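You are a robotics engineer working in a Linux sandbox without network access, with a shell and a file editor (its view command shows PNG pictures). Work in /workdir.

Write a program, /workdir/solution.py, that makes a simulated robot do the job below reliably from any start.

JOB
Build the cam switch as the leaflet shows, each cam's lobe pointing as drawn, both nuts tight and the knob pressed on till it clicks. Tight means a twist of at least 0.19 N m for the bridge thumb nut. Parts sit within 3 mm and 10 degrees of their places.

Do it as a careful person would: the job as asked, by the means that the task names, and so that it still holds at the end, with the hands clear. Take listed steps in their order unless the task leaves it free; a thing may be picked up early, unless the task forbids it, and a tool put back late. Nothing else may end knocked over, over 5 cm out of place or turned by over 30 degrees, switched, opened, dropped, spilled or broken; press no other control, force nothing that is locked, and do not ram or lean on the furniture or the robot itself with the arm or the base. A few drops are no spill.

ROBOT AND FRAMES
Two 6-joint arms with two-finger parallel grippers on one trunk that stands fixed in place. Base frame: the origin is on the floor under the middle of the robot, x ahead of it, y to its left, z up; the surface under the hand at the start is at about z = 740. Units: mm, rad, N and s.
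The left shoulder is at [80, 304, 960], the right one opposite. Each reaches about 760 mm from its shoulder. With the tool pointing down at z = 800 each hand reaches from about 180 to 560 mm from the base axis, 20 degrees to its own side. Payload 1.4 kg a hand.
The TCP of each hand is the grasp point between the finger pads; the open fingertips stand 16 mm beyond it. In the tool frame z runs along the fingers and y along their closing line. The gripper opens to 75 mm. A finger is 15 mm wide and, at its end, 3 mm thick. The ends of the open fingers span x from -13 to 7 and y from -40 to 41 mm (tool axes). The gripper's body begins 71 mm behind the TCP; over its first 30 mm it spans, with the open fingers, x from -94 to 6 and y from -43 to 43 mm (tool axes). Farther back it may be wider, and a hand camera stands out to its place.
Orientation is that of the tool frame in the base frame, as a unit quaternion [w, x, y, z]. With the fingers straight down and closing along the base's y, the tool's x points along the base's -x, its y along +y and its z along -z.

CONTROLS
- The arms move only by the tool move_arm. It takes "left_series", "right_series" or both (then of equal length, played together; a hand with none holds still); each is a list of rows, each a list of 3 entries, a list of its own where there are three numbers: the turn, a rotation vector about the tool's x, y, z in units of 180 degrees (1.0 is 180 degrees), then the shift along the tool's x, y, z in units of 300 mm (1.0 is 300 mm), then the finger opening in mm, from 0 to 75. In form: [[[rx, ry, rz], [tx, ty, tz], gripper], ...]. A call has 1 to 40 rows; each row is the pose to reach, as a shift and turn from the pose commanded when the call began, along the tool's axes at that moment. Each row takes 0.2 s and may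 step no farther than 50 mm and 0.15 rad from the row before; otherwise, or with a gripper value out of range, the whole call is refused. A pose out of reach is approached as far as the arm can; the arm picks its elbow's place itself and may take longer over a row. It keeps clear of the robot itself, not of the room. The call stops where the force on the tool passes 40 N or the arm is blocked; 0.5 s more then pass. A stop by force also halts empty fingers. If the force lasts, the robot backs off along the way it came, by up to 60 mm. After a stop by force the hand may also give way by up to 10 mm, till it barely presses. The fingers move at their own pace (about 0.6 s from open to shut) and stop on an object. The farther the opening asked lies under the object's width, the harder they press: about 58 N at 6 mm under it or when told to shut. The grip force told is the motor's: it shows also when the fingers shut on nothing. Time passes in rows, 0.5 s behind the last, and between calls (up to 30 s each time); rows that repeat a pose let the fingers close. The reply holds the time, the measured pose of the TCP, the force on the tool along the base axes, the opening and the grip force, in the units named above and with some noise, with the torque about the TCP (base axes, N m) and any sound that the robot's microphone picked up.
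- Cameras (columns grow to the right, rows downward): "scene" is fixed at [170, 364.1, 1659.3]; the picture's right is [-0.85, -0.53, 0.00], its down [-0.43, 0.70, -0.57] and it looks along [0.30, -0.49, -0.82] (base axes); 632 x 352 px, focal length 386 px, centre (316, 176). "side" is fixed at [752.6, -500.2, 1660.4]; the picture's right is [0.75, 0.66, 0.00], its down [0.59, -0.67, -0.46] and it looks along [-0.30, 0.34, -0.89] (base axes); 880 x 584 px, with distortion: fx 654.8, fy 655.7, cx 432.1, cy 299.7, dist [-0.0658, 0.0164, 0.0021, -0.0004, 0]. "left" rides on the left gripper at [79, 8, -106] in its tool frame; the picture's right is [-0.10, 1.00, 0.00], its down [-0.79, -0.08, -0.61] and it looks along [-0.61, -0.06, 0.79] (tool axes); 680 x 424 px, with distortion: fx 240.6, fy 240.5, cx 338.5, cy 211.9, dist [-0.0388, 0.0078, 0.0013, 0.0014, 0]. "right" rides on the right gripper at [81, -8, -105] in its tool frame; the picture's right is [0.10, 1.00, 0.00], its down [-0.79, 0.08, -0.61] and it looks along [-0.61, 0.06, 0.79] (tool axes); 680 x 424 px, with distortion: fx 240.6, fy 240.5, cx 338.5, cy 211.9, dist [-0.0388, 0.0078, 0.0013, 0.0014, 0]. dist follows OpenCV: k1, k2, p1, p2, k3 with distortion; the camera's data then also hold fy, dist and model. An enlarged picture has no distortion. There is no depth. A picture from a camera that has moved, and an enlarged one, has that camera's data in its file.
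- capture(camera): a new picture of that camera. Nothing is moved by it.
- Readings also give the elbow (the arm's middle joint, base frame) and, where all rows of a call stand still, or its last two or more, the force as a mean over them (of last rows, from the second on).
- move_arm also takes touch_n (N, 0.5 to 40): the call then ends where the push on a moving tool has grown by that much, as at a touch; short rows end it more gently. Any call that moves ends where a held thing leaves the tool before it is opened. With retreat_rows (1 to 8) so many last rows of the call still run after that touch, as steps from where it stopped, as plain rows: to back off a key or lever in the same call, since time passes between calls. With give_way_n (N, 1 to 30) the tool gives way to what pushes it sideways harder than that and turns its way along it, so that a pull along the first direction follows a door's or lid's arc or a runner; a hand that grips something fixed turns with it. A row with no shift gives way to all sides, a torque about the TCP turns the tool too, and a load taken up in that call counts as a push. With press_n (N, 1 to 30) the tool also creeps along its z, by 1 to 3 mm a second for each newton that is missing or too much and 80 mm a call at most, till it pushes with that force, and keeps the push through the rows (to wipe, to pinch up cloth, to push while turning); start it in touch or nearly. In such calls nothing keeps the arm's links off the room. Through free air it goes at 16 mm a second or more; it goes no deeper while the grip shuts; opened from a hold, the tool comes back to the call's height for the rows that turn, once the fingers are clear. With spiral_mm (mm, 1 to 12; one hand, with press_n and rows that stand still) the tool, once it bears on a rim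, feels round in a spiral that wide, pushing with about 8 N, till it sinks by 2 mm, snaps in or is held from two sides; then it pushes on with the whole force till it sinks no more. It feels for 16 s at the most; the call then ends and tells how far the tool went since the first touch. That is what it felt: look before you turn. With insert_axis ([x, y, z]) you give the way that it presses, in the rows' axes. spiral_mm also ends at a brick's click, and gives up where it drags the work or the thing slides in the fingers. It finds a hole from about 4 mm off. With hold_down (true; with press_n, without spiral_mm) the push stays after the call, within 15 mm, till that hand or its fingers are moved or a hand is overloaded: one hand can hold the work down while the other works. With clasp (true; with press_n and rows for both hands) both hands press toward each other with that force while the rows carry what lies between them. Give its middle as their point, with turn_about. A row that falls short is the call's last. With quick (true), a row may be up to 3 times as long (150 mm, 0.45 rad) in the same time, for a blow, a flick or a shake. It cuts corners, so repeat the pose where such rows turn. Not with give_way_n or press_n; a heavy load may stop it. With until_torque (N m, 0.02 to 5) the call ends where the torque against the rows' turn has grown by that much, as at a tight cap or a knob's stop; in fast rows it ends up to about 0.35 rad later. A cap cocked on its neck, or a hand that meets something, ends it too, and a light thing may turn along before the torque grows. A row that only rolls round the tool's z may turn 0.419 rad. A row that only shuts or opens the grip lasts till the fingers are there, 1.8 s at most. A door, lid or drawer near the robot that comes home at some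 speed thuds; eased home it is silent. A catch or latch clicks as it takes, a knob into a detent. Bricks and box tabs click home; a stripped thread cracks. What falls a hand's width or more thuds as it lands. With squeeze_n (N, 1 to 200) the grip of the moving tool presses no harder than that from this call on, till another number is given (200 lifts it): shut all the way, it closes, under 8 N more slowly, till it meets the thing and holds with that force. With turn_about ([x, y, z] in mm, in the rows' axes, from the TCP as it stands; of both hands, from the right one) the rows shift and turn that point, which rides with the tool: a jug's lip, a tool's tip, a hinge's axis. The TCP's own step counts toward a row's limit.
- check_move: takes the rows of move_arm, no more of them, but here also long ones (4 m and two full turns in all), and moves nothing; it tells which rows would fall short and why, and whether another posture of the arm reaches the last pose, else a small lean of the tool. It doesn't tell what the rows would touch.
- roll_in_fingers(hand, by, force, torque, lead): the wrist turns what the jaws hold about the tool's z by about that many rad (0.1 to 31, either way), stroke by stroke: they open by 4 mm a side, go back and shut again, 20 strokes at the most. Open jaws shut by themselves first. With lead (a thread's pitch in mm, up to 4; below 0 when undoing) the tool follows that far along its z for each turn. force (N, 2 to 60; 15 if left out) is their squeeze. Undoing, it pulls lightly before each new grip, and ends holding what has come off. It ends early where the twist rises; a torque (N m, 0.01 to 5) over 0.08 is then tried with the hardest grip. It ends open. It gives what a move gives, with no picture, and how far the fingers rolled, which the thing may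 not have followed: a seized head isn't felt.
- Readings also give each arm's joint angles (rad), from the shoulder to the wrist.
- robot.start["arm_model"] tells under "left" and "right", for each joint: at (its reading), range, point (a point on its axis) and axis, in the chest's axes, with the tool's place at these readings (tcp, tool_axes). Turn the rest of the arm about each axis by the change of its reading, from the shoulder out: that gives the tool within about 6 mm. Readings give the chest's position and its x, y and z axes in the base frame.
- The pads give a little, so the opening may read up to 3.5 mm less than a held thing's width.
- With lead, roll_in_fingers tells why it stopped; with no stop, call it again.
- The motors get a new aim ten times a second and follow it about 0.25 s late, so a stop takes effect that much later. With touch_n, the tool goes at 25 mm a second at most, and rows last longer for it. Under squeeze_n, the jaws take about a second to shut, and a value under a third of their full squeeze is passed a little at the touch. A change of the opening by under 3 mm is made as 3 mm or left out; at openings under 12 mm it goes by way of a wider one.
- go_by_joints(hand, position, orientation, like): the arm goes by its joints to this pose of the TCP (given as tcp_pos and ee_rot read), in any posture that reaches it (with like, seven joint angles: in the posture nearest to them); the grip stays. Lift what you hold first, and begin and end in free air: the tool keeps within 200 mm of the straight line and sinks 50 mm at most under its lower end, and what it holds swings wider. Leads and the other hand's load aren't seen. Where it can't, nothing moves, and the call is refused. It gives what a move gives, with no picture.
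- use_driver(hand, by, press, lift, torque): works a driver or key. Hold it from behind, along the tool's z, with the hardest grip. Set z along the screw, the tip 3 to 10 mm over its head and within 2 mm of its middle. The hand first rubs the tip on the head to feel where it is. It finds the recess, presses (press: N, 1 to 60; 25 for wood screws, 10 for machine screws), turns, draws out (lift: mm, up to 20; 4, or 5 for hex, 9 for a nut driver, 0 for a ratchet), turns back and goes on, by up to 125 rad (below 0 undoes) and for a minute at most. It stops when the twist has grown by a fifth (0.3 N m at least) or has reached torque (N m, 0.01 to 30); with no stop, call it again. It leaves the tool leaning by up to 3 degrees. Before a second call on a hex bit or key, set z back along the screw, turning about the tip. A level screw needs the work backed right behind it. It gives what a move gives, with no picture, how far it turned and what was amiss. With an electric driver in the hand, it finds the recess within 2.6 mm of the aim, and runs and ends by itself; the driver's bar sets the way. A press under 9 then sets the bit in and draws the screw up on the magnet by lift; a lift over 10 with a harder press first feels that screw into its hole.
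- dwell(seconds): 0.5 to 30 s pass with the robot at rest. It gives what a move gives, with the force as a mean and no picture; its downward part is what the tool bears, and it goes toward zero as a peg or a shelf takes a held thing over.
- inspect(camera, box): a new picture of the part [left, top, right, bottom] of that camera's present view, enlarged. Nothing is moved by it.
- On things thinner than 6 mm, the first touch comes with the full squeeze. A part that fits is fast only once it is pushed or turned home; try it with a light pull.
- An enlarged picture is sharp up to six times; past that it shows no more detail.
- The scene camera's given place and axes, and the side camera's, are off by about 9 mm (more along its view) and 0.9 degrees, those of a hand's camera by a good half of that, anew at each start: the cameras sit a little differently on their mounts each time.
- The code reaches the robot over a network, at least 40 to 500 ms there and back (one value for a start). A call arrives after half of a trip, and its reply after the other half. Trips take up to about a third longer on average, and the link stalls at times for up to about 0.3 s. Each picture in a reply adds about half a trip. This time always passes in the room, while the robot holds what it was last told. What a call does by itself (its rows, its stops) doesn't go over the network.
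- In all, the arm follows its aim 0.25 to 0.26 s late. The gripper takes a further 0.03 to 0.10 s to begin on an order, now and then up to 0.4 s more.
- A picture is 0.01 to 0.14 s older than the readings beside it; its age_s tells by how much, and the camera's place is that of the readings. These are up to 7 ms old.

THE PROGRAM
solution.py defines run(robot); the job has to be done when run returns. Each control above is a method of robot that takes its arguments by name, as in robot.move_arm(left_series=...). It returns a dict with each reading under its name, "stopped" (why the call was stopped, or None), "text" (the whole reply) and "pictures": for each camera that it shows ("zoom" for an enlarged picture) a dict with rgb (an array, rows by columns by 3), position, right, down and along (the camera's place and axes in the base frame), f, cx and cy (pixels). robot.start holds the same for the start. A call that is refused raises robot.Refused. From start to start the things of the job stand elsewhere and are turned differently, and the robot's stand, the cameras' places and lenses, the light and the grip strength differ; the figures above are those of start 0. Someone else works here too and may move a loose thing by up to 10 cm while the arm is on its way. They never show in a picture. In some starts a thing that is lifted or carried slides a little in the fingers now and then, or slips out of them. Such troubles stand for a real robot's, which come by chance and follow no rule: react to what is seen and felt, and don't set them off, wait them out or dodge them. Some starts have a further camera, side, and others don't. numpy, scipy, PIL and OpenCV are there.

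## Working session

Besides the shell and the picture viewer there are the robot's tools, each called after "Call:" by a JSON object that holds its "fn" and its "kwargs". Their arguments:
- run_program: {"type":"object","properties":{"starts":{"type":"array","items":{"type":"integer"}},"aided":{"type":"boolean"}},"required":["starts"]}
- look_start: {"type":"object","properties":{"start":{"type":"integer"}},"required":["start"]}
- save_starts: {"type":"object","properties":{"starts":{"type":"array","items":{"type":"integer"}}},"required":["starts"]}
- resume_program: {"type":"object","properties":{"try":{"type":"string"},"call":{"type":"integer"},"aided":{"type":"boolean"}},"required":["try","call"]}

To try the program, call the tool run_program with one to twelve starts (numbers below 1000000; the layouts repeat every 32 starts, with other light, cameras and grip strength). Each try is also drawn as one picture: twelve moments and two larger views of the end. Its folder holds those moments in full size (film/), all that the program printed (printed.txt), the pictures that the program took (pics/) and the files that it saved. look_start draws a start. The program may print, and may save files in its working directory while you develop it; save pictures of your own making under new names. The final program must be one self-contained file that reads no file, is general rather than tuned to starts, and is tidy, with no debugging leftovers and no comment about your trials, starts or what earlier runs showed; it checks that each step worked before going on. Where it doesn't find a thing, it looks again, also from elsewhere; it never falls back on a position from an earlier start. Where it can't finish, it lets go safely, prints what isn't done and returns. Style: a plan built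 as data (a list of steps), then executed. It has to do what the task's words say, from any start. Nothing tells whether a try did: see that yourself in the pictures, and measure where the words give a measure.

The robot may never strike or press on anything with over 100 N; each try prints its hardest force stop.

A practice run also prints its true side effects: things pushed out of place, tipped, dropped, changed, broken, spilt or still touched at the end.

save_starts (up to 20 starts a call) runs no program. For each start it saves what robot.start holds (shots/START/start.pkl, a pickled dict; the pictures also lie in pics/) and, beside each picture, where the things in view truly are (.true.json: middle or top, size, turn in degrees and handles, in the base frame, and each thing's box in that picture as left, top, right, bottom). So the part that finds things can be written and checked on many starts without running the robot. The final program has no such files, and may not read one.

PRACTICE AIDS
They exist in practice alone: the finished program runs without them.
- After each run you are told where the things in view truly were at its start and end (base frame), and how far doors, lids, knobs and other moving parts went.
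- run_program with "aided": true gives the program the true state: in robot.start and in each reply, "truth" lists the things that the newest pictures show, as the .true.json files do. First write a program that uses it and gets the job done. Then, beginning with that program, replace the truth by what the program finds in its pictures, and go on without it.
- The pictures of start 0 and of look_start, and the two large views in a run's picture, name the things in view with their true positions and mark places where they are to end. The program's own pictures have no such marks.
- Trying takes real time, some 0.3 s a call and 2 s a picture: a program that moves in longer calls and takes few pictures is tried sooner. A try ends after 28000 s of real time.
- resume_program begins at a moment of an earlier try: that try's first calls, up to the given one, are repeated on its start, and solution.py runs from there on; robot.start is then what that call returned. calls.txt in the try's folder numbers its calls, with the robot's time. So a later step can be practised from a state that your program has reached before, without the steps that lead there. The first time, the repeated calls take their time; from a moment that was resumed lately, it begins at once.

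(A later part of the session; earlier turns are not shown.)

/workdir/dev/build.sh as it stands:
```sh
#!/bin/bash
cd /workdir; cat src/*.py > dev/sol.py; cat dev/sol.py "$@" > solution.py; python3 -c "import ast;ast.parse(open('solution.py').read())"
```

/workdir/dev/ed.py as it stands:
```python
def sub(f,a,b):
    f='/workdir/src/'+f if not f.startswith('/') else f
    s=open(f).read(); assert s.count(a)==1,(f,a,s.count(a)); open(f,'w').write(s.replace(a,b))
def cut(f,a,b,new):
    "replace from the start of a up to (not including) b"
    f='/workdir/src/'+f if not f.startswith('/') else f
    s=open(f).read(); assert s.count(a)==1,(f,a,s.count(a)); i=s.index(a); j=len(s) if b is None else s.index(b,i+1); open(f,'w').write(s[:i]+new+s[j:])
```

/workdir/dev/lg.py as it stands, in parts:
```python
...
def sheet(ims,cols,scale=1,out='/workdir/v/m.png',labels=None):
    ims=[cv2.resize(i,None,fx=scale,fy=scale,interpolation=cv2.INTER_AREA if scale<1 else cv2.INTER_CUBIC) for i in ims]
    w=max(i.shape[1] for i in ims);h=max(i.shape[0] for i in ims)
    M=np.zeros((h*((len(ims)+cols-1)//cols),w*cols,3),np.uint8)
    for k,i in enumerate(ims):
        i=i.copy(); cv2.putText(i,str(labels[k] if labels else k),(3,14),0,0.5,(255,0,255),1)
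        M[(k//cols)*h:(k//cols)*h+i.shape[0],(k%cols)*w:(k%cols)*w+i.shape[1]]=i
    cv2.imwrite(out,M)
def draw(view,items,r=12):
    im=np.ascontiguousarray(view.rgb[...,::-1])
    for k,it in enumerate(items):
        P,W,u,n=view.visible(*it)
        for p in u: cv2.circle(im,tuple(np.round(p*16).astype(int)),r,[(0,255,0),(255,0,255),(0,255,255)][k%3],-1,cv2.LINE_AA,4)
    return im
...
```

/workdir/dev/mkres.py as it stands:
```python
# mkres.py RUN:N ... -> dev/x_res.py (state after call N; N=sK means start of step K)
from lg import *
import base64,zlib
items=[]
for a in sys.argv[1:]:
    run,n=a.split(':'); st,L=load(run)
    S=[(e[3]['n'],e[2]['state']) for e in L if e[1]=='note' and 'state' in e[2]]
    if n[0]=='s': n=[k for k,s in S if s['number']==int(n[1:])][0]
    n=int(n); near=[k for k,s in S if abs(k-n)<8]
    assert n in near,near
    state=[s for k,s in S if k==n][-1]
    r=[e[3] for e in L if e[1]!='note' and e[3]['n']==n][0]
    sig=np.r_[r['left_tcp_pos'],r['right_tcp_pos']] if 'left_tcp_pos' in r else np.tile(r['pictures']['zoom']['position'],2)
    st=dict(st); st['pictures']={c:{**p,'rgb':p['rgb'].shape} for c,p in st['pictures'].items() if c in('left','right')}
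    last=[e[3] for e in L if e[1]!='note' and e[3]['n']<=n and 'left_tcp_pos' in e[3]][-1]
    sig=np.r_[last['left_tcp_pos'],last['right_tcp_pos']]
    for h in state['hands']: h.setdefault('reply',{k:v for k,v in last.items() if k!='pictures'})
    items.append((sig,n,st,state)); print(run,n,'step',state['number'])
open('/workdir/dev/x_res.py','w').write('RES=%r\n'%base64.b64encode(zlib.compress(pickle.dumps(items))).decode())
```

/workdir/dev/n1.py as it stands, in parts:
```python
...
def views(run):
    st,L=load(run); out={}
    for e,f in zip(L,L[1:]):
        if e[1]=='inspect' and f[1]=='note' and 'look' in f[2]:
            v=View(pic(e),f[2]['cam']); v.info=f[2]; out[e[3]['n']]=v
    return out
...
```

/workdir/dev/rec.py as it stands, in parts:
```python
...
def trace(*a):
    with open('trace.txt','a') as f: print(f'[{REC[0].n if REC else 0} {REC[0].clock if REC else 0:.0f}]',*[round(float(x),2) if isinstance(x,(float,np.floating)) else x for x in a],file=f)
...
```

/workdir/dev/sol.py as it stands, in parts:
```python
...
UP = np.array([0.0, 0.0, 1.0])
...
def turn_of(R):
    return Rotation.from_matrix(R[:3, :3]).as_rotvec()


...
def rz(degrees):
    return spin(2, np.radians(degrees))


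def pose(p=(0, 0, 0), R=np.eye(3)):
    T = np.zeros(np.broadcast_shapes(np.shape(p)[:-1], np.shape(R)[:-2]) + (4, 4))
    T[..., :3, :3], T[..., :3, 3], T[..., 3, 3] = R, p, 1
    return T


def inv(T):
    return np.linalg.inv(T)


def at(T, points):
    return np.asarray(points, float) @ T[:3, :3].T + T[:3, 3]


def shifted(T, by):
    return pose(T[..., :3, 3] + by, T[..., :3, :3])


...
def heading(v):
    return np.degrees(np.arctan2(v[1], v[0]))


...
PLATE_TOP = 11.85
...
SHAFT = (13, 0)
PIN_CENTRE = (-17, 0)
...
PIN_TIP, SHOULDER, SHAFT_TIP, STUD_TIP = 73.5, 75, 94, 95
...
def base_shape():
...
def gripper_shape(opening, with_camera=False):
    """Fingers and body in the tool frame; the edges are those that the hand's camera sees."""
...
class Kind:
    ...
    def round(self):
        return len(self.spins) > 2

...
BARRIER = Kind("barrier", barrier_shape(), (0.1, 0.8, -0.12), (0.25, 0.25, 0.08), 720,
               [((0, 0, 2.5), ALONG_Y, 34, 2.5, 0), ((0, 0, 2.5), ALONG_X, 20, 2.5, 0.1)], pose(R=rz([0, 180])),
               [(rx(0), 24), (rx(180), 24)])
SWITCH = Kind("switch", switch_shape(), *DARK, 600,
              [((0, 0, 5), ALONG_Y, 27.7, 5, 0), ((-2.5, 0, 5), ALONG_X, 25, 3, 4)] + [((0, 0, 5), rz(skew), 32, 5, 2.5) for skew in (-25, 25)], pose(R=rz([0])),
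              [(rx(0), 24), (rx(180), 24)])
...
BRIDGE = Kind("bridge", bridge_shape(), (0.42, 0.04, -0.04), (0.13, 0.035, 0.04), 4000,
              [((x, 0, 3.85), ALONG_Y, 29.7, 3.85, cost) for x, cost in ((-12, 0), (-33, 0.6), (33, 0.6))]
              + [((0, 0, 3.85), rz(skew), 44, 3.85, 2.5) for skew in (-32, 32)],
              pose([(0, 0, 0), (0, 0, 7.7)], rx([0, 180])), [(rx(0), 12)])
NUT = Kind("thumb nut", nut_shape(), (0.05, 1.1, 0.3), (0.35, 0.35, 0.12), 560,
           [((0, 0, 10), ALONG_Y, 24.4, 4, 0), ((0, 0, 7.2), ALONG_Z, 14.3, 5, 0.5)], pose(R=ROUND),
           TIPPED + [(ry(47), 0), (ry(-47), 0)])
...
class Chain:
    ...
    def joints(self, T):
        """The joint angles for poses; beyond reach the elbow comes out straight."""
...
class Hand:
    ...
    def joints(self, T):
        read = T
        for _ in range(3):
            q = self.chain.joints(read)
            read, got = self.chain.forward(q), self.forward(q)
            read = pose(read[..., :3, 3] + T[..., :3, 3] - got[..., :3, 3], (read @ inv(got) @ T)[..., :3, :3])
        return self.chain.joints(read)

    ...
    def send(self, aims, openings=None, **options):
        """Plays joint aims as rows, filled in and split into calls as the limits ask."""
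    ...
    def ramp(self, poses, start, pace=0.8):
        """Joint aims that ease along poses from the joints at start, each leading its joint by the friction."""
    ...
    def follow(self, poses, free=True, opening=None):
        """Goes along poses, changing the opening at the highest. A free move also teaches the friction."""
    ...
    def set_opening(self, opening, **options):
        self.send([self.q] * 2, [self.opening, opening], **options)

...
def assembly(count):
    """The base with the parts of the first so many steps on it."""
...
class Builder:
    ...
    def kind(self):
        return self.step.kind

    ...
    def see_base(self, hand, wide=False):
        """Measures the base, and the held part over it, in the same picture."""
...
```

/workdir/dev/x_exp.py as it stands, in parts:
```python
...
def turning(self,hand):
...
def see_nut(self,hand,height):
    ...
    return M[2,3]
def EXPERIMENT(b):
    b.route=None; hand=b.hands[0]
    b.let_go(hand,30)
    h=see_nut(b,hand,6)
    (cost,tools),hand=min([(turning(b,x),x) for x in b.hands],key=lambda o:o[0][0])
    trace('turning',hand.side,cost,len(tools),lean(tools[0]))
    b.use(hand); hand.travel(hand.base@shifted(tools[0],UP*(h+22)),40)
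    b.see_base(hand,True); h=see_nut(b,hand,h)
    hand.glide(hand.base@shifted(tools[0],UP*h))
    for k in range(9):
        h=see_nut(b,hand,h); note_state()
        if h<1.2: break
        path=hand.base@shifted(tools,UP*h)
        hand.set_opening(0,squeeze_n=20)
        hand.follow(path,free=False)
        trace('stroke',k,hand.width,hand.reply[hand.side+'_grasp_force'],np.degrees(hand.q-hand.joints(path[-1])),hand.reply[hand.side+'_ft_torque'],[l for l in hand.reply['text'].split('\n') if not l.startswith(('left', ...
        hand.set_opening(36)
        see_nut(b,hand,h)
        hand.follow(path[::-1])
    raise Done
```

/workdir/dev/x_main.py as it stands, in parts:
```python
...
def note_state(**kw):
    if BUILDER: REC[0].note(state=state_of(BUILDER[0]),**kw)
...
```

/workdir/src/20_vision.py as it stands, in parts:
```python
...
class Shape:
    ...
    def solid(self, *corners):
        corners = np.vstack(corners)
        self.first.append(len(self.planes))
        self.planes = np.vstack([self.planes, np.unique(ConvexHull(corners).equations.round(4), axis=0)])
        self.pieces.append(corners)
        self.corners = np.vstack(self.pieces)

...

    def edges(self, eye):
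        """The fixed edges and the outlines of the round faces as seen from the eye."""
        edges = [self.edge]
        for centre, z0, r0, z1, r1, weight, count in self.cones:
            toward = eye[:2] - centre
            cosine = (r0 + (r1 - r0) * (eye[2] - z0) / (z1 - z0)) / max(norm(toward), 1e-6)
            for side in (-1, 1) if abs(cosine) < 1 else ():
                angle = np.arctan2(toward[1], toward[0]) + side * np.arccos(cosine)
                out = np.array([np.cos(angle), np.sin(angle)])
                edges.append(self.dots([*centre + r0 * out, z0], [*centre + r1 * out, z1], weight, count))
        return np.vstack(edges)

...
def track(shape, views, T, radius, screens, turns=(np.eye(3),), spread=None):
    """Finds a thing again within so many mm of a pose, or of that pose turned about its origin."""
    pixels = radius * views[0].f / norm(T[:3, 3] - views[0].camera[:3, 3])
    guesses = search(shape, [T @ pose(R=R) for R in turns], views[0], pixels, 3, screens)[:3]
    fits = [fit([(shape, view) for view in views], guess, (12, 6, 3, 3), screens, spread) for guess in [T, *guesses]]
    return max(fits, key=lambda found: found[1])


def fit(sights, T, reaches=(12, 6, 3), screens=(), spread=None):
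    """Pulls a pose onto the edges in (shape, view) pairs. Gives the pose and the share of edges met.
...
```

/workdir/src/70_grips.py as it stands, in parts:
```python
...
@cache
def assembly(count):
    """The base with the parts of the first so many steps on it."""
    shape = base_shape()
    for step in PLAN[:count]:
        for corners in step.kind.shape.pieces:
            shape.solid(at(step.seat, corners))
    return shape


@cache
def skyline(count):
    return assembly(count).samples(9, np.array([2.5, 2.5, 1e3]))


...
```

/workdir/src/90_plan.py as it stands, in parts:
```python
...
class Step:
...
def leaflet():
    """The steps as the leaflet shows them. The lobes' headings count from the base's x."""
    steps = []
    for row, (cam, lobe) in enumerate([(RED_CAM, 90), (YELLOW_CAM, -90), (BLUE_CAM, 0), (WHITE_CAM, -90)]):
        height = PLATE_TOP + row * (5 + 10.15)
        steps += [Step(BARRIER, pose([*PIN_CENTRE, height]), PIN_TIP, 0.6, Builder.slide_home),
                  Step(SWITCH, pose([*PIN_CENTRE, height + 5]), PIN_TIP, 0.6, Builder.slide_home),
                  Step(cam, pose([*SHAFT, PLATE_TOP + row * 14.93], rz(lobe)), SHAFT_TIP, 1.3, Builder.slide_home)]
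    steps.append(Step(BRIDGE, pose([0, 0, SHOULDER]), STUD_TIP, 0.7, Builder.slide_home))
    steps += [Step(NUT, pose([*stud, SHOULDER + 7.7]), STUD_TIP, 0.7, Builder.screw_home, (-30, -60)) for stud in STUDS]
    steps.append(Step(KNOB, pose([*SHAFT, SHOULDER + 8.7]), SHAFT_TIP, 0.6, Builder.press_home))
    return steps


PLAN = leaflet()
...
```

Call:
{"fn": "resume_program", "kwargs": {"try": "022_start0", "call": 544}}

```text
start 0: the program ran to its end; ended at 1055 s after 83 calls; force stops 0; side effects: none; picture: runs/023_start0/film.png
truly, at the start (base frame, mm): cam switch base middle [502.0, -123.0, 789.0], turned -94.0 degrees; fibre barrier middle [550.0, 183.0, 757.0], turned -90.0 degrees; lever switch middle [665.0, 189.0, 745.0], turned 38.0 degrees; red cam middle [474.0, -306.0, 756.0], turned -25.0 degrees; fibre barrier middle [550.0, 131.0, 757.0], turned -90.0 degrees; lever switch middle [665.0, 109.0, 745.0], turned -117.0 degrees; yellow cam middle [460.0, -427.0, 756.0], turned 31.0 degrees; fibre barrier middle [550.0, 79.0, 757.0], turned -90.0 degrees; lever switch middle [424.0, 190.0, 747.0], turned 0.0 degrees; blue cam middle [562.0, -442.0, 752.0], turned -124.0 degrees; fibre barrier middle [550.0, 27.0, 757.0], turned -90.0 degrees; lever switch middle [480.0, 28.0, 753.0], turned -90.0 degrees; white cam middle [541.0, -273.0, 756.0], turned 0.0 degrees; switch bridge middle [603.0, -335.0, 752.0], turned -90.0 degrees; bridge thumb nut middle [437.0, 256.0, 747.0], turned -125.0 degrees; bridge thumb nut middle [603.0, 58.0, 755.0], turned 118.0 degrees
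truly, at the end (base frame, mm): cam switch base middle [502.0, -124.0, 789.0], turned -94.0 degrees; fibre barrier middle [503.0, -107.0, 804.0], turned -95.0 degrees; lever switch middle [504.0, -105.0, 812.0], turned -94.0 degrees; red cam middle [505.0, -137.0, 764.0], turned -4.0 degrees; fibre barrier middle [503.0, -107.0, 774.0], turned -95.0 degrees; lever switch middle [504.0, -105.0, 797.0], turned -95.0 degrees; yellow cam middle [498.0, -136.0, 779.0], turned 176.0 degrees; fibre barrier middle [503.0, -106.0, 789.0], turned -95.0 degrees; lever switch middle [503.0, -105.0, 766.0], turned -94.0 degrees; blue cam middle [501.0, -140.0, 794.0], turned -94.0 degrees; fibre barrier middle [504.0, -107.0, 758.0], turned -94.0 degrees; lever switch middle [504.0, -105.0, 781.0], turned -94.0 degrees; white cam middle [497.0, -137.0, 810.0], turned 176.0 degrees; switch bridge middle [502.0, -123.0, 823.0], turned -95.0 degrees; bridge thumb nut middle [506.0, -68.0, 837.0], turned -130.0 degrees; bridge thumb nut middle [603.0, 58.0, 755.0], turned 118.0 degrees
['stopped', 'text', 'clock', 'left_tcp_pos', 'left_ee_rot', 'left_force', 'left_ft_torque', 'left_gripper_width', 'left_grasp_force', 'left_joint angles', 'left_elbow', 'right_tcp_pos', 'right_ee_rot', 'right_force', 'right_ft_torque', 'right_gripper_width', 'right_grasp_force', 'right_joint angles', 'right_elbow', 'chest position', 'chest axes', '4.54 times; it has an f, cx and cy of its own', 'pictures', 'arm_model'] ['zoom'] 4.54 times; it has an f, cx and cy of its own
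resumed at 544 sig miss 0.4690415759823117
real 451 cpu 6 197
```

```bash
cd /workdir && cat runs/023_start0/trace.txt | cut -c1-270 | tail -42
```

```text
[548 888] nut 0.69 0.73 [0.81 0.29 5.66] moved [ 0.32 -0.37  0.67] -94.56 tool [ 0.08  0.07 38.71]
[548 888] turning right 1.37 25 15.0
[552 898]  base 0.66 [-0.38 -0.75  1.45] [ 0.03 -0.13 -0.07]
[554 898] nut 0.82 0.7 [-0.35  0.03  5.63] moved [-0.01 -0.3  -0.04] -94.49 tool [ 0.47 -2.68 30.57]
[557 902] nut 0.81 0.73 [-0.57 -0.13  5.54] moved [-0.15 -0.02 -0.13] -94.48 tool [-2.19  1.52 13.13]
[559 912] stroke 0 23.9 16.1 [-0.05  0.25 -0.64 -0.7  -0.31 -0.07] [0.02, 0.07, -0.01] []
[562 913] nut 0.46 0.79 [-2.15  3.69  2.18] moved [0.23 3.19 3.08] -93.05 tool [-1.88  4.91  9.48]
[565 920] nut 0.75 0.74 [-0.16 -0.41  5.29] moved [-0.63 -1.7  -2.98] -94.25 tool [ 0.44  3.02 13.53]
[567 929] stroke 1 24.2 16.5 [ 0.04  0.18 -0.66 -0.33 -0.28  0.08] [0.02, -0.03, 0.05] []
[570 930] nut 0.48 0.78 [-2.26  3.27  1.96] moved [1.03 1.44 2.82] -93.01 tool [-3.21  2.66 10.1 ]
[573 937] nut 0.74 0.74 [-0.2  -0.33  4.87] moved [-0.71 -2.08 -2.86] -94.22 tool [-0.06 -0.1  12.81]
[575 946] stroke 2 23.2 16.3 [-0.02  0.26 -0.66 -0.45 -0.21  0.03] [0.0, -0.04, -0.01] []
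[578 947] nut 0.48 0.78 [-2.2   3.28  1.59] moved [0.72 1.93 2.78] -93.08 tool [-2.6   3.41  9.73]
[581 954] nut 0.74 0.73 [-0.4  -0.55  4.46] moved [-0.41 -1.94 -2.37] -94.27 tool [ 0.69 -1.4   8.37]
[583 962] stroke 3 23.9 17.1 [ 0.01  0.79 -0.75 -0.45 -0.52  0.18] [0.03, 0.02, 0.03] []
[586 964] nut 0.77 0.81 [-0.07 -0.13  5.02] moved [ 3.43  4.42 -0.81] -94.4 tool [-0.23 -0.39  8.91]
[589 971] nut 0.71 0.74 [ 2.71 -0.99  4.55] moved [-3.22 -1.1  -0.06] -93.86 tool [ 3.66  0.1  12.54]
[591 979] stroke 4 24.2 16.6 [-0.11  0.11 -0.29 -0.21 -0.03 -0.08] [0.03, 0.04, 0.0] []
[594 981] nut 0.76 0.8 [ 0.03 -0.06  4.59] moved [2.88 1.21 0.3 ] -94.37 tool [ 0.61 -1.32 10.24]
[597 988] nut 0.67 0.75 [ 2.77 -1.09  4.47] moved [-2.74 -1.8   0.04] -93.91 tool [-1.52  2.12 12.1 ]
[599 996] stroke 5 23.0 17.3 [-0.28  0.36 -0.6  -0.56  0.23 -0.13] [-0.02, 0.15, 0.06] []
[602 998] nut 0.5 0.77 [2.06 2.6  1.55] moved [0.61 4.03 2.22] -93.55 tool [4.23 6.32 8.61]
[605 1005] nut 0.68 0.75 [ 3.32 -1.04  4.31] moved [-0.22 -4.05 -2.31] -93.97 tool [ 0.92  0.15 13.01]
[607 1014] stroke 6 23.2 16.0 [-0.21 -0.13  0.1  -0.89  0.25 -0.21] [0.12, 0.11, 0.04] []
[610 1015] nut 0.76 0.78 [0.08 0.3  3.66] moved [ 2.04  2.51 -0.15] -94.29 tool [ 1.85  3.52 12.29]
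[613 1022] nut 0.68 0.76 [ 3.13 -1.44  3.89] moved [-1.95 -1.83  0.43] -93.67 tool [ 0.65  0.76 12.57]
[615 1030] stroke 7 24.2 15.5 [-0.2   0.16 -0.4  -0.27  0.06 -0.11] [0.1, -0.02, 0.05] []
[618 1032] nut 0.6 0.77 [-0.56 -1.01  1.22] moved [3.12 0.77 2.  ] -94.39 tool [ 0.16  0.74 10.12]
[621 1038] nut 0.6 0.76 [ 2.25 -2.33  3.33] moved [-2.18 -2.15 -1.57] -93.41 tool [-0.81 -0.89 10.91]
[623 1047] stroke 8 23.9 17.1 [-0.12  0.18 -0.18 -0.48 -0.16 -0.13] [0.19, -0.08, 0.01] []
[626 1048] nut 0.41 0.79 [2.77 4.79 0.4 ] moved [-3.16  5.39  1.95] -92.13 tool [3.81 6.84 8.76]
```

```bash
cd /workdir/dev && cat > n4.py <<'E'
from n1 import *
run=sys.argv[1]; V=views(run); ns=sorted(V); ims=[]
for n in map(int,sys.argv[3:]):
    v=V[n]; i=v.info; scr=[(gripper_shape(round(i['width']*2)/2),i['tool'])]; k=int(sys.argv[2])
    B=V[ns[ns.index(n)+2]].info['base'] if ns.index(n)+2<len(ns) else i['base']
    ims.append(draw(v,[(assembly(k),B,scr)],16)[::-1,::-1])
sheet(ims,2)
E
python3 n4.py 023_start0 13 561 585 588 620
```

```text
(no output)
```

View /workdir/v/m.png

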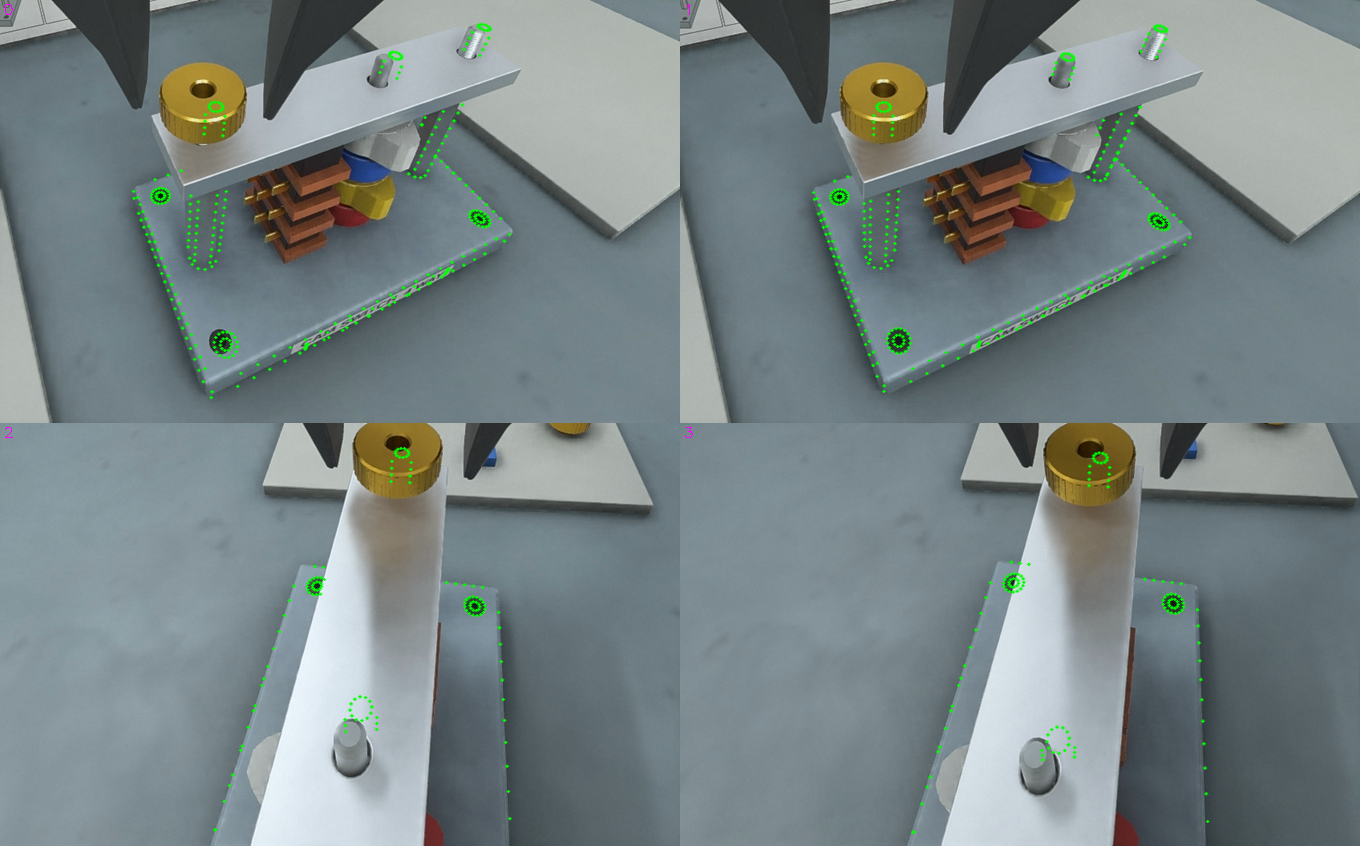

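```bash
cd /workdir && python3 - <<'E'
import sys; sys.path.insert(0,'dev')
from ed import *
sub('20_vision.py','''    def edges(self, eye):''','''    def add(self, other, T, weight):
        """Takes in an upright shape at pose T, its edges weighted anew."""
        for corners in other.pieces:
            self.solid(at(T, corners))
        if weight:
            place, way, weights = np.split(other.edge, [3, 6], 1)
            self.edge = np.vstack([self.edge, np.c_[at(T, place), way @ T[:3, :3].T, weight * weights]])

    def edges(self, eye):''')
cut('70_grips.py','def assembly','@cache\ndef skyline','''def assembly(count, weight=0):
    """The base with the parts of the first so many steps on it; their edges count by that weight."""
    shape = base_shape()
    for step in PLAN[:count]:
        shape.add(step.kind.shape, step.seat, weight)
    return shape


''')
cut('90_plan.py','        height = PLATE_TOP + row','    steps.append(Step(BRIDGE','''        height = 12.2 + row * 15.2
        steps += [Step(BARRIER, pose([*PIN_CENTRE, height]), PIN_TIP, 0.6, Builder.slide_home),
                  Step(SWITCH, pose([*PIN_CENTRE, height + 5.15]), PIN_TIP, 0.6, Builder.slide_home),
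                  Step(cam, pose([*SHAFT, 13.2 + row * 15.3], rz(lobe)), SHAFT_TIP, 1.3, Builder.slide_home)]
''')
E
cd dev; ./build.sh; cat > n5.py <<'E'
from n1 import *
import time
V=views('023_start0'); ns=sorted(V)
B0=V[556].info['base']
for n in ns:
    if n+1 not in V or n<553 or n-1 in V and n!=553: continue
    v=V[n]; i=v.info; scr=[(gripper_shape(round(i['width']*2)/2),i['tool']),(NUT.shape,i['base']@shifted(PLAN[13].seat,UP*5))]
    out=[]
    for w in (0.2,0.5):
        t=time.time()
        B,s=track(assembly(13,w),[v,V[n+1]],B0,10,scr)
        B2,s2=fit([(assembly(13),x) for x in (v,V[n+1])],B,(4,3),scr,[.5]*3+[.1]*3)
        T,s3=track(NUT.shape,[V[n+1]],B@shifted(PLAN[13].seat,UP*5),5,scr[:1])
        out+=[s,s2,at(inv(B),T[:3,3])-PLAN[13].seat[:3,3],at(inv(B2),T[:3,3])-PLAN[13].seat[:3,3],np.degrees(turn_of(B2@pose(R=rz(94.4)))),round(time.time()-t,1),'|']
    trace(n,*out)
E
python3 n5.py
```

```text
553 0.79 0.82 [-0.37 -0.03  5.59] [-0.36  0.01  5.62] [ 0.14 -0.17 -0.1 ] 0.4 | 0.77 0.82 [-0.39 -0.13  5.55] [-0.37 -0.02  5.6 ] [ 0.13 -0.14 -0.12] 0.3 |
556 0.78 0.81 [-0.56 -0.18  5.56] [-0.56 -0.15  5.56] [ 0.09 -0.13 -0.1 ] 0.3 | 0.75 0.81 [-0.55 -0.26  5.6 ] [-0.55 -0.17  5.6 ] [ 0.1  -0.11 -0.13] 0.3 |
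561 0.72 0.77 [-0.01 -0.07  6.04] [-0.04 -0.06  6.03] [ 0.19 -0.09 -0.03] 0.7 | 0.69 0.77 [ 0.1  -0.11  6.1 ] [-0.01 -0.05  6.06] [ 0.16 -0.11 -0.04] 0.6 |
564 0.76 0.8 [-0.42 -0.11  5.45] [-0.41 -0.09  5.45] [ 0.1  -0.11  0.02] 0.3 | 0.72 0.8 [-0.38 -0.18  5.48] [-0.39 -0.1   5.48] [ 0.11 -0.1   0.01] 0.3 |
569 0.72 0.77 [-0.   -0.02  5.59] [-0.01  0.    5.58] [ 0.24 -0.07 -0.01] 0.6 | 0.7 0.77 [ 0.16 -0.04  5.67] [0.04 0.04 5.61] [ 0.19 -0.11 -0.01] 0.7 |
572 0.75 0.78 [-0.49 -0.06  4.98] [-0.49 -0.04  5.  ] [ 0.12 -0.14  0.05] 0.3 | 0.73 0.78 [-0.46 -0.18  5.04] [-0.48 -0.07  5.05] [ 0.13 -0.11  0.02] 0.3 |
577 0.72 0.77 [ 0.03 -0.04  5.24] [ 0.03 -0.02  5.23] [ 0.23 -0.06 -0.06] 0.7 | 0.69 0.78 [ 0.19 -0.06  5.33] [0.07 0.01 5.28] [ 0.18 -0.1  -0.07] 0.6 |
580 0.77 0.8 [-0.49 -0.19  4.73] [-0.49 -0.16  4.74] [ 0.14 -0.18 -0.03] 0.3 | 0.74 0.8 [-0.51 -0.29  4.67] [-0.51 -0.18  4.71] [ 0.14 -0.15 -0.04] 0.3 |
585 0.72 0.77 [-0.11 -0.18  5.03] [-0.1  -0.14  5.02] [ 0.24 -0.07 -0.  ] 0.7 | 0.69 0.77 [-0.02 -0.21  5.09] [-0.06 -0.13  5.05] [ 0.21 -0.09 -0.01] 0.7 |
588 0.74 0.79 [-0.4 -0.1  4.5] [-0.41 -0.09  4.47] [ 0.13 -0.11  0.06] 0.4 | 0.69 0.79 [-0.4  -0.26  4.52] [-0.4  -0.12  4.5 ] [ 0.15 -0.08  0.04] 0.4 |
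593 0.71 0.76 [ 0.06 -0.02  4.56] [ 0.05 -0.    4.55] [ 0.22 -0.09  0.03] 1.0 | 0.69 0.76 [ 0.21 -0.03  4.63] [0.11 0.04 4.57] [ 0.17 -0.12  0.03] 0.6 |
596 0.73 0.8 [-0.36 -0.14  4.07] [-0.36 -0.1   4.09] [ 0.13 -0.13  0.  ] 0.3 | 0.69 0.79 [-0.36 -0.35  4.11] [-0.31 -0.17  4.18] [ 0.17 -0.07 -0.06] 0.3 |
601 0.71 0.75 [-0.02  0.08  4.04] [0.02 0.13 4.05] [ 0.27 -0.04  0.06] 0.7 | 0.68 0.75 [-0.06  0.03  4.03] [0.01 0.12 4.04] [ 0.28 -0.03  0.06] 0.7 |
604 0.73 0.78 [-0.33 -0.18  3.8 ] [-0.33 -0.14  3.81] [ 0.12 -0.11 -0.04] 0.4 | 0.68 0.77 [-0.32 -0.37  3.86] [-0.28 -0.21  3.9 ] [ 0.15 -0.06 -0.09] 0.3 |
609 0.7 0.76 [0.04 0.23 3.65] [0.06 0.28 3.65] [ 0.26 -0.06  0.1 ] 0.7 | 0.68 0.76 [0.04 0.18 3.67] [0.07 0.27 3.65] [ 0.26 -0.06  0.1 ] 0.6 |
612 0.75 0.83 [-0.04 -0.14  3.67] [-0.04 -0.11  3.67] [ 0.12 -0.11  0.12] 0.3 | 0.71 0.82 [-0.14 -0.38  3.46] [-0.05 -0.18  3.62] [ 0.13 -0.06  0.08] 0.3 |
617 0.7 0.75 [-0.07 -0.07  3.61] [-0.04 -0.03  3.61] [ 0.25 -0.04  0.07] 0.7 | 0.68 0.75 [-0.11 -0.14  3.63] [-0.05 -0.05  3.61] [ 0.26 -0.03  0.07] 0.6 |
620 0.73 0.81 [-0.01  0.08  3.18] [-0.01  0.08  3.18] [ 0.12 -0.16  0.06] 0.3 | 0.67 0.8 [-0.03 -0.08  3.17] [-0.    0.04  3.22] [ 0.14 -0.12  0.03] 0.3 |
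625 0.71 0.76 [0.09 0.11 3.07] [0.11 0.15 3.07] [ 0.22 -0.04  0.08] 0.7 | 0.69 0.76 [0.06 0.05 3.08] [0.1  0.14 3.07] [ 0.22 -0.04  0.08] 0.6 |
```

```bash
cd /workdir && python3 - <<'E'
import sys; sys.path.insert(0,'dev')
from ed import *
sub('70_grips.py','''def assembly(count, weight=0):
    """The base with the parts of the first so many steps on it; their edges count by that weight."""''','''def assembly(count):
    """The base with the parts of the first so many steps on it. They have some play, so their edges count less."""''')
sub('70_grips.py','step.seat, weight)','step.seat, 0.2)')
sub('20_vision.py','''        if weight:
            place, way, weights = np.split(other.edge, [3, 6], 1)
            self.edge =''','''        place, way, weights = np.split(other.edge, [3, 6], 1)
        self.edge =''')
cut('/workdir/dev/x_exp.py','def EXPERIMENT',None,'''def EXPERIMENT(b):
    b.route=None; hand=b.hands[1]
    cost,tools=turning(b,hand); h=3.2
    b.see_base(hand,True)
    for k in range(16):
        h=see_nut(b,hand,h); note_state()
        path=hand.base@shifted(tools,UP*h)
        hand.set_opening(0,squeeze_n=20)
        if h>0.7: hand.follow(path,free=False)
        else:
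            y0=heading(hand.base[:3,0])
            for i in range(1,len(path),4):
                hand.follow(path[i:i+4],free=False)
                trace('part',i,hand.width,np.degrees(hand.q-hand.joints(path[min(i+3,len(path)-1)])),hand.reply[hand.side+'_ft_torque'],[l for l in hand.reply['text'].split('\\n') if not l.startswith(('left','right','chest','clock'))])
                see_nut(b,hand,h); note_state()
                if abs(heading(hand.base[:3,0])-y0)>5 or abs((hand.q-hand.joints(path[min(i+3,len(path)-1)]))[5])>0.02: raise Done
        trace('stroke',k,hand.width,hand.reply[hand.side+'_grasp_force'],np.degrees(hand.q-hand.joints(path[-1])),hand.reply[hand.side+'_ft_torque'],[l for l in hand.reply['text'].split('\\n') if not l.startswith(('left','right','chest','clock'))])
        hand.set_opening(36)
        hand.follow(path[::-1])
    raise Done
''')
E
cd dev; python3 mkres.py 023_start0:621; ./build.sh dev/rec.py dev/x_main.py dev/x_res.py dev/x_exp.py
```

```text
023_start0 621 step 13
```

Call:
{"fn": "resume_program", "kwargs": {"try": "023_start0", "call": 621}}

```text
start 0: the program ran to its end; ended at 1227 s after 88 calls; force stops 0; side effects: cs nut0 is still touched; picture: runs/024_start0/film.png
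truly, at the start (base frame, mm): cam switch base middle [502.0, -123.0, 789.0], turned -94.0 degrees; fibre barrier middle [550.0, 183.0, 757.0], turned -90.0 degrees; lever switch middle [665.0, 189.0, 745.0], turned 38.0 degrees; red cam middle [474.0, -306.0, 756.0], turned -25.0 degrees; fibre barrier middle [550.0, 131.0, 757.0], turned -90.0 degrees; lever switch middle [665.0, 109.0, 745.0], turned -117.0 degrees; yellow cam middle [460.0, -427.0, 756.0], turned 31.0 degrees; fibre barrier middle [550.0, 79.0, 757.0], turned -90.0 degrees; lever switch middle [424.0, 190.0, 747.0], turned 0.0 degrees; blue cam middle [562.0, -442.0, 752.0], turned -124.0 degrees; fibre barrier middle [550.0, 27.0, 757.0], turned -90.0 degrees; lever switch middle [480.0, 28.0, 753.0], turned -90.0 degrees; white cam middle [541.0, -273.0, 756.0], turned 0.0 degrees; switch bridge middle [603.0, -335.0, 752.0], turned -90.0 degrees; bridge thumb nut middle [437.0, 256.0, 747.0], turned -125.0 degrees; bridge thumb nut middle [603.0, 58.0, 755.0], turned 118.0 degrees
truly, at the end (base frame, mm): cam switch base middle [502.0, -124.0, 789.0], turned -94.0 degrees; fibre barrier middle [503.0, -107.0, 804.0], turned -95.0 degrees; lever switch middle [504.0, -105.0, 812.0], turned -94.0 degrees; red cam middle [505.0, -137.0, 764.0], turned -4.0 degrees; fibre barrier middle [503.0, -107.0, 774.0], turned -95.0 degrees; lever switch middle [504.0, -105.0, 797.0], turned -95.0 degrees; yellow cam middle [498.0, -136.0, 779.0], turned 176.0 degrees; fibre barrier middle [503.0, -106.0, 789.0], turned -95.0 degrees; lever switch middle [503.0, -105.0, 766.0], turned -94.0 degrees; blue cam middle [501.0, -140.0, 794.0], turned -94.0 degrees; fibre barrier middle [504.0, -107.0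, 758.0], turned -94.0 degrees; lever switch middle [504.0, -105.0, 781.0], turned -94.0 degrees; white cam middle [497.0, -137.0, 810.0], turned 176.0 degrees; switch bridge middle [502.0, -123.0, 823.0], turned -95.0 degrees; bridge thumb nut middle [506.0, -68.0, 834.0], turned -89.0 degrees; bridge thumb nut middle [603.0, 58.0, 755.0], turned 118.0 degrees
['stopped', 'text', 'clock', 'left_tcp_pos', 'left_ee_rot', 'left_force', 'left_ft_torque', 'left_gripper_width', 'left_grasp_force', 'left_joint angles', 'left_elbow', 'right_tcp_pos', 'right_ee_rot', 'right_force', 'right_ft_torque', 'right_gripper_width', 'right_grasp_force', 'right_joint angles', 'right_elbow', 'chest position', 'chest axes', '3.83 times; it has an f, cx and cy of its own', 'pictures', 'arm_model'] ['zoom'] 3.83 times; it has an f, cx and cy of its own
resumed at 621 sig miss 1.5748015748023196
real 669 cpu 10 222
```

```bash
cd /workdir && cat runs/024_start0/trace.txt | cut -c1-200 | tail -52
```

```text
[623 0]  base 0.44 [-0.2   0.08 -0.26] [ 0.51 -0.23 -0.37]
[625 0] nut 0.65 0.76 [ 2.64 -0.41  3.45] moved [-1.26  0.6  -0.26] -94.14 tool [-0.03  1.26 11.85]
[627 1049] stroke 0 23.7 16.5 [-0.13  0.5  -0.79 -0.28  0.33  0.06] [0.06, 0.09, 0.08] []
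[631 1056] nut 0.67 0.77 [ 2.99 -0.37  3.34] moved [ 0.51 -0.33 -0.92] -94.27 tool [-0.41  0.24 12.72]
[633 1065] stroke 1 23.0 16.4 [-0.2  -0.28  0.33 -1.18  0.31  0.02] [0.02, 0.09, 0.01] []
[637 1072] nut 0.65 0.74 [ 2.54 -0.45  2.75] moved [-0.2   0.23  0.2 ] -94.2 tool [ 0.24  1.42 11.75]
[639 1081] stroke 2 23.9 17.2 [-0.17  0.03 -0.08 -0.84  0.15 -0.09] [0.06, -0.01, 0.04] []
[643 1088] nut 0.63 0.76 [ 2.34 -0.32  2.38] moved [-0.09 -0.32  0.11] -94.36 tool [-0.67  0.21 11.42]
[645 1097] stroke 3 23.9 16.1 [-0.25  0.04  0.05 -1.14  0.15 -0.37] [0.01, -0.03, 0.11] []
[649 1104] nut 0.67 0.75 [ 1.73 -0.37  2.06] moved [-0.6   0.05 -0.1 ] -94.2 tool [-0.67  1.21 11.14]
[651 1113] stroke 4 23.2 16.4 [-0.16 -0.17  0.5  -1.5   0.19 -0.27] [-0.01, 0.15, 0.08] []
[655 1120] nut 0.7 0.74 [-0.02 -0.04  1.65] moved [-0.51 -1.16 -0.04] -94.32 tool [-1.59  0.11 11.83]
[657 1129] stroke 5 23.7 16.8 [-0.02  0.12 -0.17 -1.08  0.1   0.04] [0.03, 0.05, 0.05] []
[661 1136] nut 0.74 0.74 [-0.32 -0.    1.22] moved [ 0.7  -1.44  0.03] -94.51 tool [-1.39 -0.33 11.91]
[663 1145] stroke 6 24.2 16.5 [-0.06  0.09 -0.29 -0.88 -0.18 -0.14] [-0.18, 0.14, 0.06] []
[667 1152] nut 0.74 0.74 [-0.12  0.02  0.98] moved [-0.42  0.46 -0.02] -94.44 tool [ 0.47  0.66 12.48]
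[669 1161] stroke 7 23.2 17.1 [-0.05 -0.3   0.38 -1.34 -0.58 -0.51] [-0.15, 0.23, 0.06] []
[673 1168] nut 0.74 0.74 [-0.03 -0.04  0.71] moved [-0.06  0.08  0.11] -94.35 tool [ 0.04 -0.34 11.74]
[675 1177] stroke 8 23.2 15.9 [ 0.01 -0.07  0.17 -1.15 -0.39  0.01] [0.03, 0.07, 0.06] []
[679 1184] nut 0.75 0.73 [-0.3  -0.09  0.27] moved [ 0.24 -0.57  0.02] -94.46 tool [-0.71 -0.27 11.25]
[681 1189] part 1 24.2 [ 0.04  0.13 -0.19 -0.01 -0.52 -0.31] [-0.05, -0.02, 0.01] []
[683 1189] nut 0.74 0.81 [-0.39 -0.12  0.4 ] moved [ 0.06  1.21 -0.23] -94.54 tool [-0.69  0.   11.78]
[684 1193] part 5 23.9 [ 0.07 -0.01  0.17 -0.54 -0.51 -0.29] [-0.03, 0.1, 0.06] []
[686 1193] nut 0.72 0.84 [-0.49  0.35 -0.04] moved [-0.    1.03  0.06] -94.6 tool [-0.55  0.49 11.5 ]
[687 1197] part 9 23.9 [ 0.1   0.04  0.08 -0.73 -0.68 -0.27] [0.0, 0.01, 0.04] []
[689 1197] nut 0.74 0.85 [-0.18  0.21  0.28] moved [ 0.8   1.6  -0.41] -94.47 tool [-0.3   0.44 11.72]
[690 1201] part 13 23.9 [ 0.04  0.13  0.02 -0.86 -0.67 -0.24] [-0.06, 0.09, 0.02] []
[692 1201] nut 0.72 0.84 [-0.09  0.26  0.21] moved [1.19 0.03 0.49] -94.53 tool [-0.06  0.15 11.55]
[693 1204] part 17 23.2 [ 0.04  0.23 -0.38 -0.47 -0.88 -1.14] [-0.09, 0.13, 0.16] []
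[695 1204] nut 0.7 0.83 [-0.03  0.39  0.14] moved [ 0.99 -0.03 -0.1 ] -94.62 tool [-0.21 -1.46 11.69]
[696 1208] part 21 23.9 [ 0.15 -0.04  0.13 -1.03 -0.7  -0.96] [-0.1, 0.06, 0.2] []
[698 1208] nut 0.72 0.82 [0.02 0.18 0.21] moved [ 1.41 -0.25  0.02] -94.61 tool [-1.54 -2.79 11.6 ]
[698 1208] stroke 9 23.9 20.5 [ 0.18  0.12 -0.18 -0.92 -0.77 -0.82] [-0.1, 0.06, 0.2] []
[702 1217] nut 0.68 0.72 [0.42 0.07 0.2 ] moved [-4.82 -2.32 -0.19] -94.46 tool [ 1.5   0.38 11.98]
[704 1222] part 1 23.9 [-0.05 -0.11  0.17  0.02 -0.35 -0.57] [-0.02, 0.15, 0.11] []
[706 1222] nut 0.74 0.81 [-0.23 -0.11  0.28] moved [ 0.34  0.34 -0.02] -94.57 tool [ 0.18 -0.22 11.72]
[707 1226] part 5 23.7 [-0.07 -0.1   0.2  -0.2  -0.64 -1.28] [0.02, 0.13, 0.2] []
[709 1226] nut 0.72 0.84 [-0.41  0.31 -0.07] moved [0.03 0.64 0.31] -94.69 tool [ 0.17 -0.11 11.5 ]
```

```bash
cd /workdir && python3 - <<'E'
import sys; sys.path.insert(0,'dev')
from ed import *
cut('/workdir/dev/x_exp.py','def EXPERIMENT',None,'''def EXPERIMENT(b):
    b.route=None; hand=b.hands[1]
    cost,tools=turning(b,hand); h=0.2
    path=hand.base@shifted(tools,UP*h)
    hand.set_opening(36); hand.set_opening(0,squeeze_n=200)
    y0=heading(hand.base[:3,0])
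    for i in range(9,len(path)):
        q0=hand.q; aims=hand.ramp(path[i:i+1],hand.q)
        hand.send(aims[:-1])
        trace('part',i,hand.width,hand.reply[hand.side+'_grasp_force'],'lag',np.degrees(hand.q-aims[-2]),'moved',np.degrees(hand.q-q0)[5],hand.reply[hand.side+'_ft_torque'],[l for l in hand.reply['text'].split('\\n') if not l.startswith(('left','right','chest','clock'))])
        see_nut(b,hand,h); note_state()
        if abs(heading(hand.base[:3,0])-y0)>12: break
    raise Done
''')
E
cd dev; python3 mkres.py 024_start0:709; ./build.sh dev/rec.py dev/x_main.py dev/x_res.py dev/x_exp.py
```

```text
024_start0 709 step 13
```

Call:
{"fn": "resume_program", "kwargs": {"try": "024_start0", "call": 709}}

```text
start 0: the program ran to its end; ended at 1285 s after 50 calls; force stops 0; side effects: cs nut0 is still touched; picture: runs/025_start0/film.png
truly, at the start (base frame, mm): cam switch base middle [502.0, -123.0, 789.0], turned -94.0 degrees; fibre barrier middle [550.0, 183.0, 757.0], turned -90.0 degrees; lever switch middle [665.0, 189.0, 745.0], turned 38.0 degrees; red cam middle [474.0, -306.0, 756.0], turned -25.0 degrees; fibre barrier middle [550.0, 131.0, 757.0], turned -90.0 degrees; lever switch middle [665.0, 109.0, 745.0], turned -117.0 degrees; yellow cam middle [460.0, -427.0, 756.0], turned 31.0 degrees; fibre barrier middle [550.0, 79.0, 757.0], turned -90.0 degrees; lever switch middle [424.0, 190.0, 747.0], turned 0.0 degrees; blue cam middle [562.0, -442.0, 752.0], turned -124.0 degrees; fibre barrier middle [550.0, 27.0, 757.0], turned -90.0 degrees; lever switch middle [480.0, 28.0, 753.0], turned -90.0 degrees; white cam middle [541.0, -273.0, 756.0], turned 0.0 degrees; switch bridge middle [603.0, -335.0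, 752.0], turned -90.0 degrees; bridge thumb nut middle [437.0, 256.0, 747.0], turned -125.0 degrees; bridge thumb nut middle [603.0, 58.0, 755.0], turned 118.0 degrees
truly, at the end (base frame, mm): cam switch base middle [503.0, -127.0, 789.0], turned -103.0 degrees; fibre barrier middle [506.0, -111.0, 804.0], turned -103.0 degrees; lever switch middle [507.0, -109.0, 812.0], turned -103.0 degrees; red cam middle [504.0, -141.0, 764.0], turned -13.0 degrees; fibre barrier middle [506.0, -111.0, 774.0], turned -103.0 degrees; lever switch middle [507.0, -109.0, 797.0], turned -103.0 degrees; yellow cam middle [497.0, -139.0, 779.0], turned 167.0 degrees; fibre barrier middle [507.0, -110.0, 789.0], turned -104.0 degrees; lever switch middle [507.0, -109.0, 766.0], turned -103.0 degrees; blue cam middle [499.0, -144.0, 794.0], turned -103.0 degrees; fibre barrier middle [507.0, -111.0, 758.0], turned -102.0 degrees; lever switch middle [507.0, -109.0, 781.0], turned -103.0 degrees; white cam middle [496.0, -139.0, 810.0], turned 167.0 degrees; switch bridge middle [502.0, -127.0, 823.0], turned -103.0 degrees; bridge thumb nut middle [515.0, -72.0, 834.0], turned -124.0 degrees; bridge thumb nut middle [603.0, 58.0, 755.0], turned 118.0 degrees
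['stopped', 'text', 'clock', 'left_tcp_pos', 'left_ee_rot', 'left_force', 'left_ft_torque', 'left_gripper_width', 'left_grasp_force', 'left_joint angles', 'left_elbow', 'right_tcp_pos', 'right_ee_rot', 'right_force', 'right_ft_torque', 'right_gripper_width', 'right_grasp_force', 'right_joint angles', 'right_elbow', 'chest position', 'chest axes', '3.35 times; it has an f, cx and cy of its own', 'pictures', 'arm_model'] ['zoom'] 3.35 times; it has an f, cx and cy of its own
resumed at 709 sig miss 0.2449489742783155
real 299 cpu 11 116
```

```bash
cd /workdir && cat runs/025_start0/trace.txt | cut -c1-200 | tail -52
```

```text
[712 1232] part 9 23.2 58.2 lag [-0.47 -1.78  1.74 -1.22 -1.83 -2.98] moved 3.31 [0.32, -0.06, 0.45] []
[714 1232] nut 0.7 0.84 [-0.23  0.24  0.09] moved [-0.72  1.33 -0.32] -94.4 tool [ 0.18 -0.09 11.75]
[715 1235] part 10 23.2 58.1 lag [-0.05  1.81 -0.49  0.84 -1.95 -3.47] moved 4.13 [0.23, 0.21, 0.62] []
[717 1235] nut 0.71 0.84 [-0.27  0.35  0.05] moved [ 0.73 -0.16  1.1 ] -94.4 tool [ 0.1  -0.   11.73]
[718 1239] part 11 23.2 58.1 lag [-0.02  0.07 -0.76  0.98 -2.   -3.96] moved 4.16 [0.16, 0.14, 0.68] []
[720 1239] nut 0.72 0.84 [-0.37  0.5   0.03] moved [ 0.02 -0.23 -0.57] -94.42 tool [-0.17  0.25 11.53]
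[721 1242] part 12 23.2 58.2 lag [-0.06  2.   -0.85  0.92 -2.16 -4.69] moved 3.9 [0.14, 0.17, 0.78] []
[723 1242] nut 0.71 0.84 [-0.29  0.46  0.07] moved [0.61 0.09 0.47] -94.8 tool [ 0.04 -0.01 11.75]
[724 1246] part 13 23.5 58.4 lag [ 0.04  0.14 -0.87 -0.16 -1.71 -4.31] moved 4.95 [0.09, 0.16, 0.76] []
[726 1246] nut 0.71 0.83 [-0.16  0.43  0.04] moved [ 0.19 -0.33 -0.66] -94.87 tool [-0.14  0.37 11.56]
[727 1249] part 14 23.7 57.4 lag [-0.02  2.04 -0.98 -1.25 -1.66 -3.86] moved 5.09 [0.07, 0.06, 0.61] []
[729 1249] nut 0.72 0.84 [-0.16  0.36  0.08] moved [ 0.37 -0.18  0.85] -94.87 tool [ 0.11 -0.14 11.48]
[730 1252] part 15 23.7 58.0 lag [-0.04  0.16 -0.9  -1.23 -1.52 -3.3 ] moved 5.26 [0.15, -0.03, 0.5] []
[732 1252] nut 0.71 0.84 [-0.07  0.35  0.08] moved [ 0.18 -0.05 -1.02] -94.84 tool [ 0.39 -1.03 11.47]
[733 1256] part 16 23.5 57.8 lag [ 0.04  0.04 -0.02 -1.51 -1.44 -2.2 ] moved 5.86 [0.11, -0.04, 0.31] []
[735 1256] nut 0.7 0.82 [-0.14  0.43  0.07] moved [-0.37  1.18  0.18] -94.72 tool [ 0.28 -1.17 11.46]
[736 1260] part 17 23.0 58.3 lag [ 0.04 -1.55  1.37 -1.49 -1.28 -1.44] moved 5.65 [0.08, -0.08, 0.19] []
[738 1260] nut 0.68 0.81 [-0.06  0.33  0.1 ] moved [ 0.75  0.42 -0.36] -94.65 tool [ 0.04 -0.59 11.46]
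[739 1263] part 18 22.8 57.8 lag [ 0.   -0.02  0.09 -2.03 -1.36 -2.55] moved 3.79 [0.08, -0.02, 0.41] []
[741 1263] nut 0.68 0.8 [-0.09  0.45 -0.03] moved [ 0.03 -0.37  0.53] -94.71 tool [-0.07 -0.03 11.39]
[742 1267] part 19 22.8 58.2 lag [ 0.03 -1.75  1.82 -2.4  -1.58 -4.5 ] moved 2.91 [0.03, -0.04, 0.76] []
[744 1267] nut 0.69 0.81 [-0.13  0.71 -0.19] moved [ 0.28 -0.08 -0.49] -94.84 tool [-0.12  0.13 11.27]
[745 1270] part 20 23.0 58.1 lag [-0.   -0.27  2.2  -3.16 -0.64 -4.11] moved 5.22 [0.08, 0.12, 0.64] []
[747 1270] nut 0.38 0.79 [0.13 3.51 1.31] moved [ 0.2  -0.99 -0.47] -95.56 tool [ 0.12  3.36 12.64]
[748 1274] part 21 23.0 58.2 lag [-0.02 -1.62  1.57 -3.09 -0.3  -4.95] moved 3.97 [-0.06, 0.08, 0.83] []
[750 1274] nut 0.32 0.82 [0.03 4.98 0.21] moved [ 0.26 -0.6   0.45] -96.58 tool [-0.05  4.59 11.53]
[751 1277] part 22 23.0 58.4 lag [ 0.   -0.11  1.97 -3.77  0.63 -4.5 ] moved 5.31 [-0.05, 0.06, 0.73] []
[753 1277] nut 0.29 0.31 [ 1.36  4.19 -4.59] moved [-0.96  0.24 -2.27] -97.76 tool [ 1.16  8.2  14.24]
[754 1281] part 23 23.5 58.4 lag [-0.06 -1.2   0.81 -2.88  2.01 -4.61] moved 4.78 [0.05, -0.1, 0.7] []
[756 1281] nut 0.31 0.34 [ 0.83  5.97 -4.49] moved [0.87 0.4  0.35] -98.86 tool [ 0.05  6.61 13.33]
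[757 1284] part 24 23.7 58.0 lag [-0.19  1.75  0.39 -3.63  0.74 -3.74] moved 5.81 [-0.15, 0.07, 0.61] []
[759 1284] nut 0.3 0.36 [ 0.4   0.26 -0.11] moved [ 2.38 -0.81  0.26] -99.62 tool [-0.4   3.9  14.33]
```

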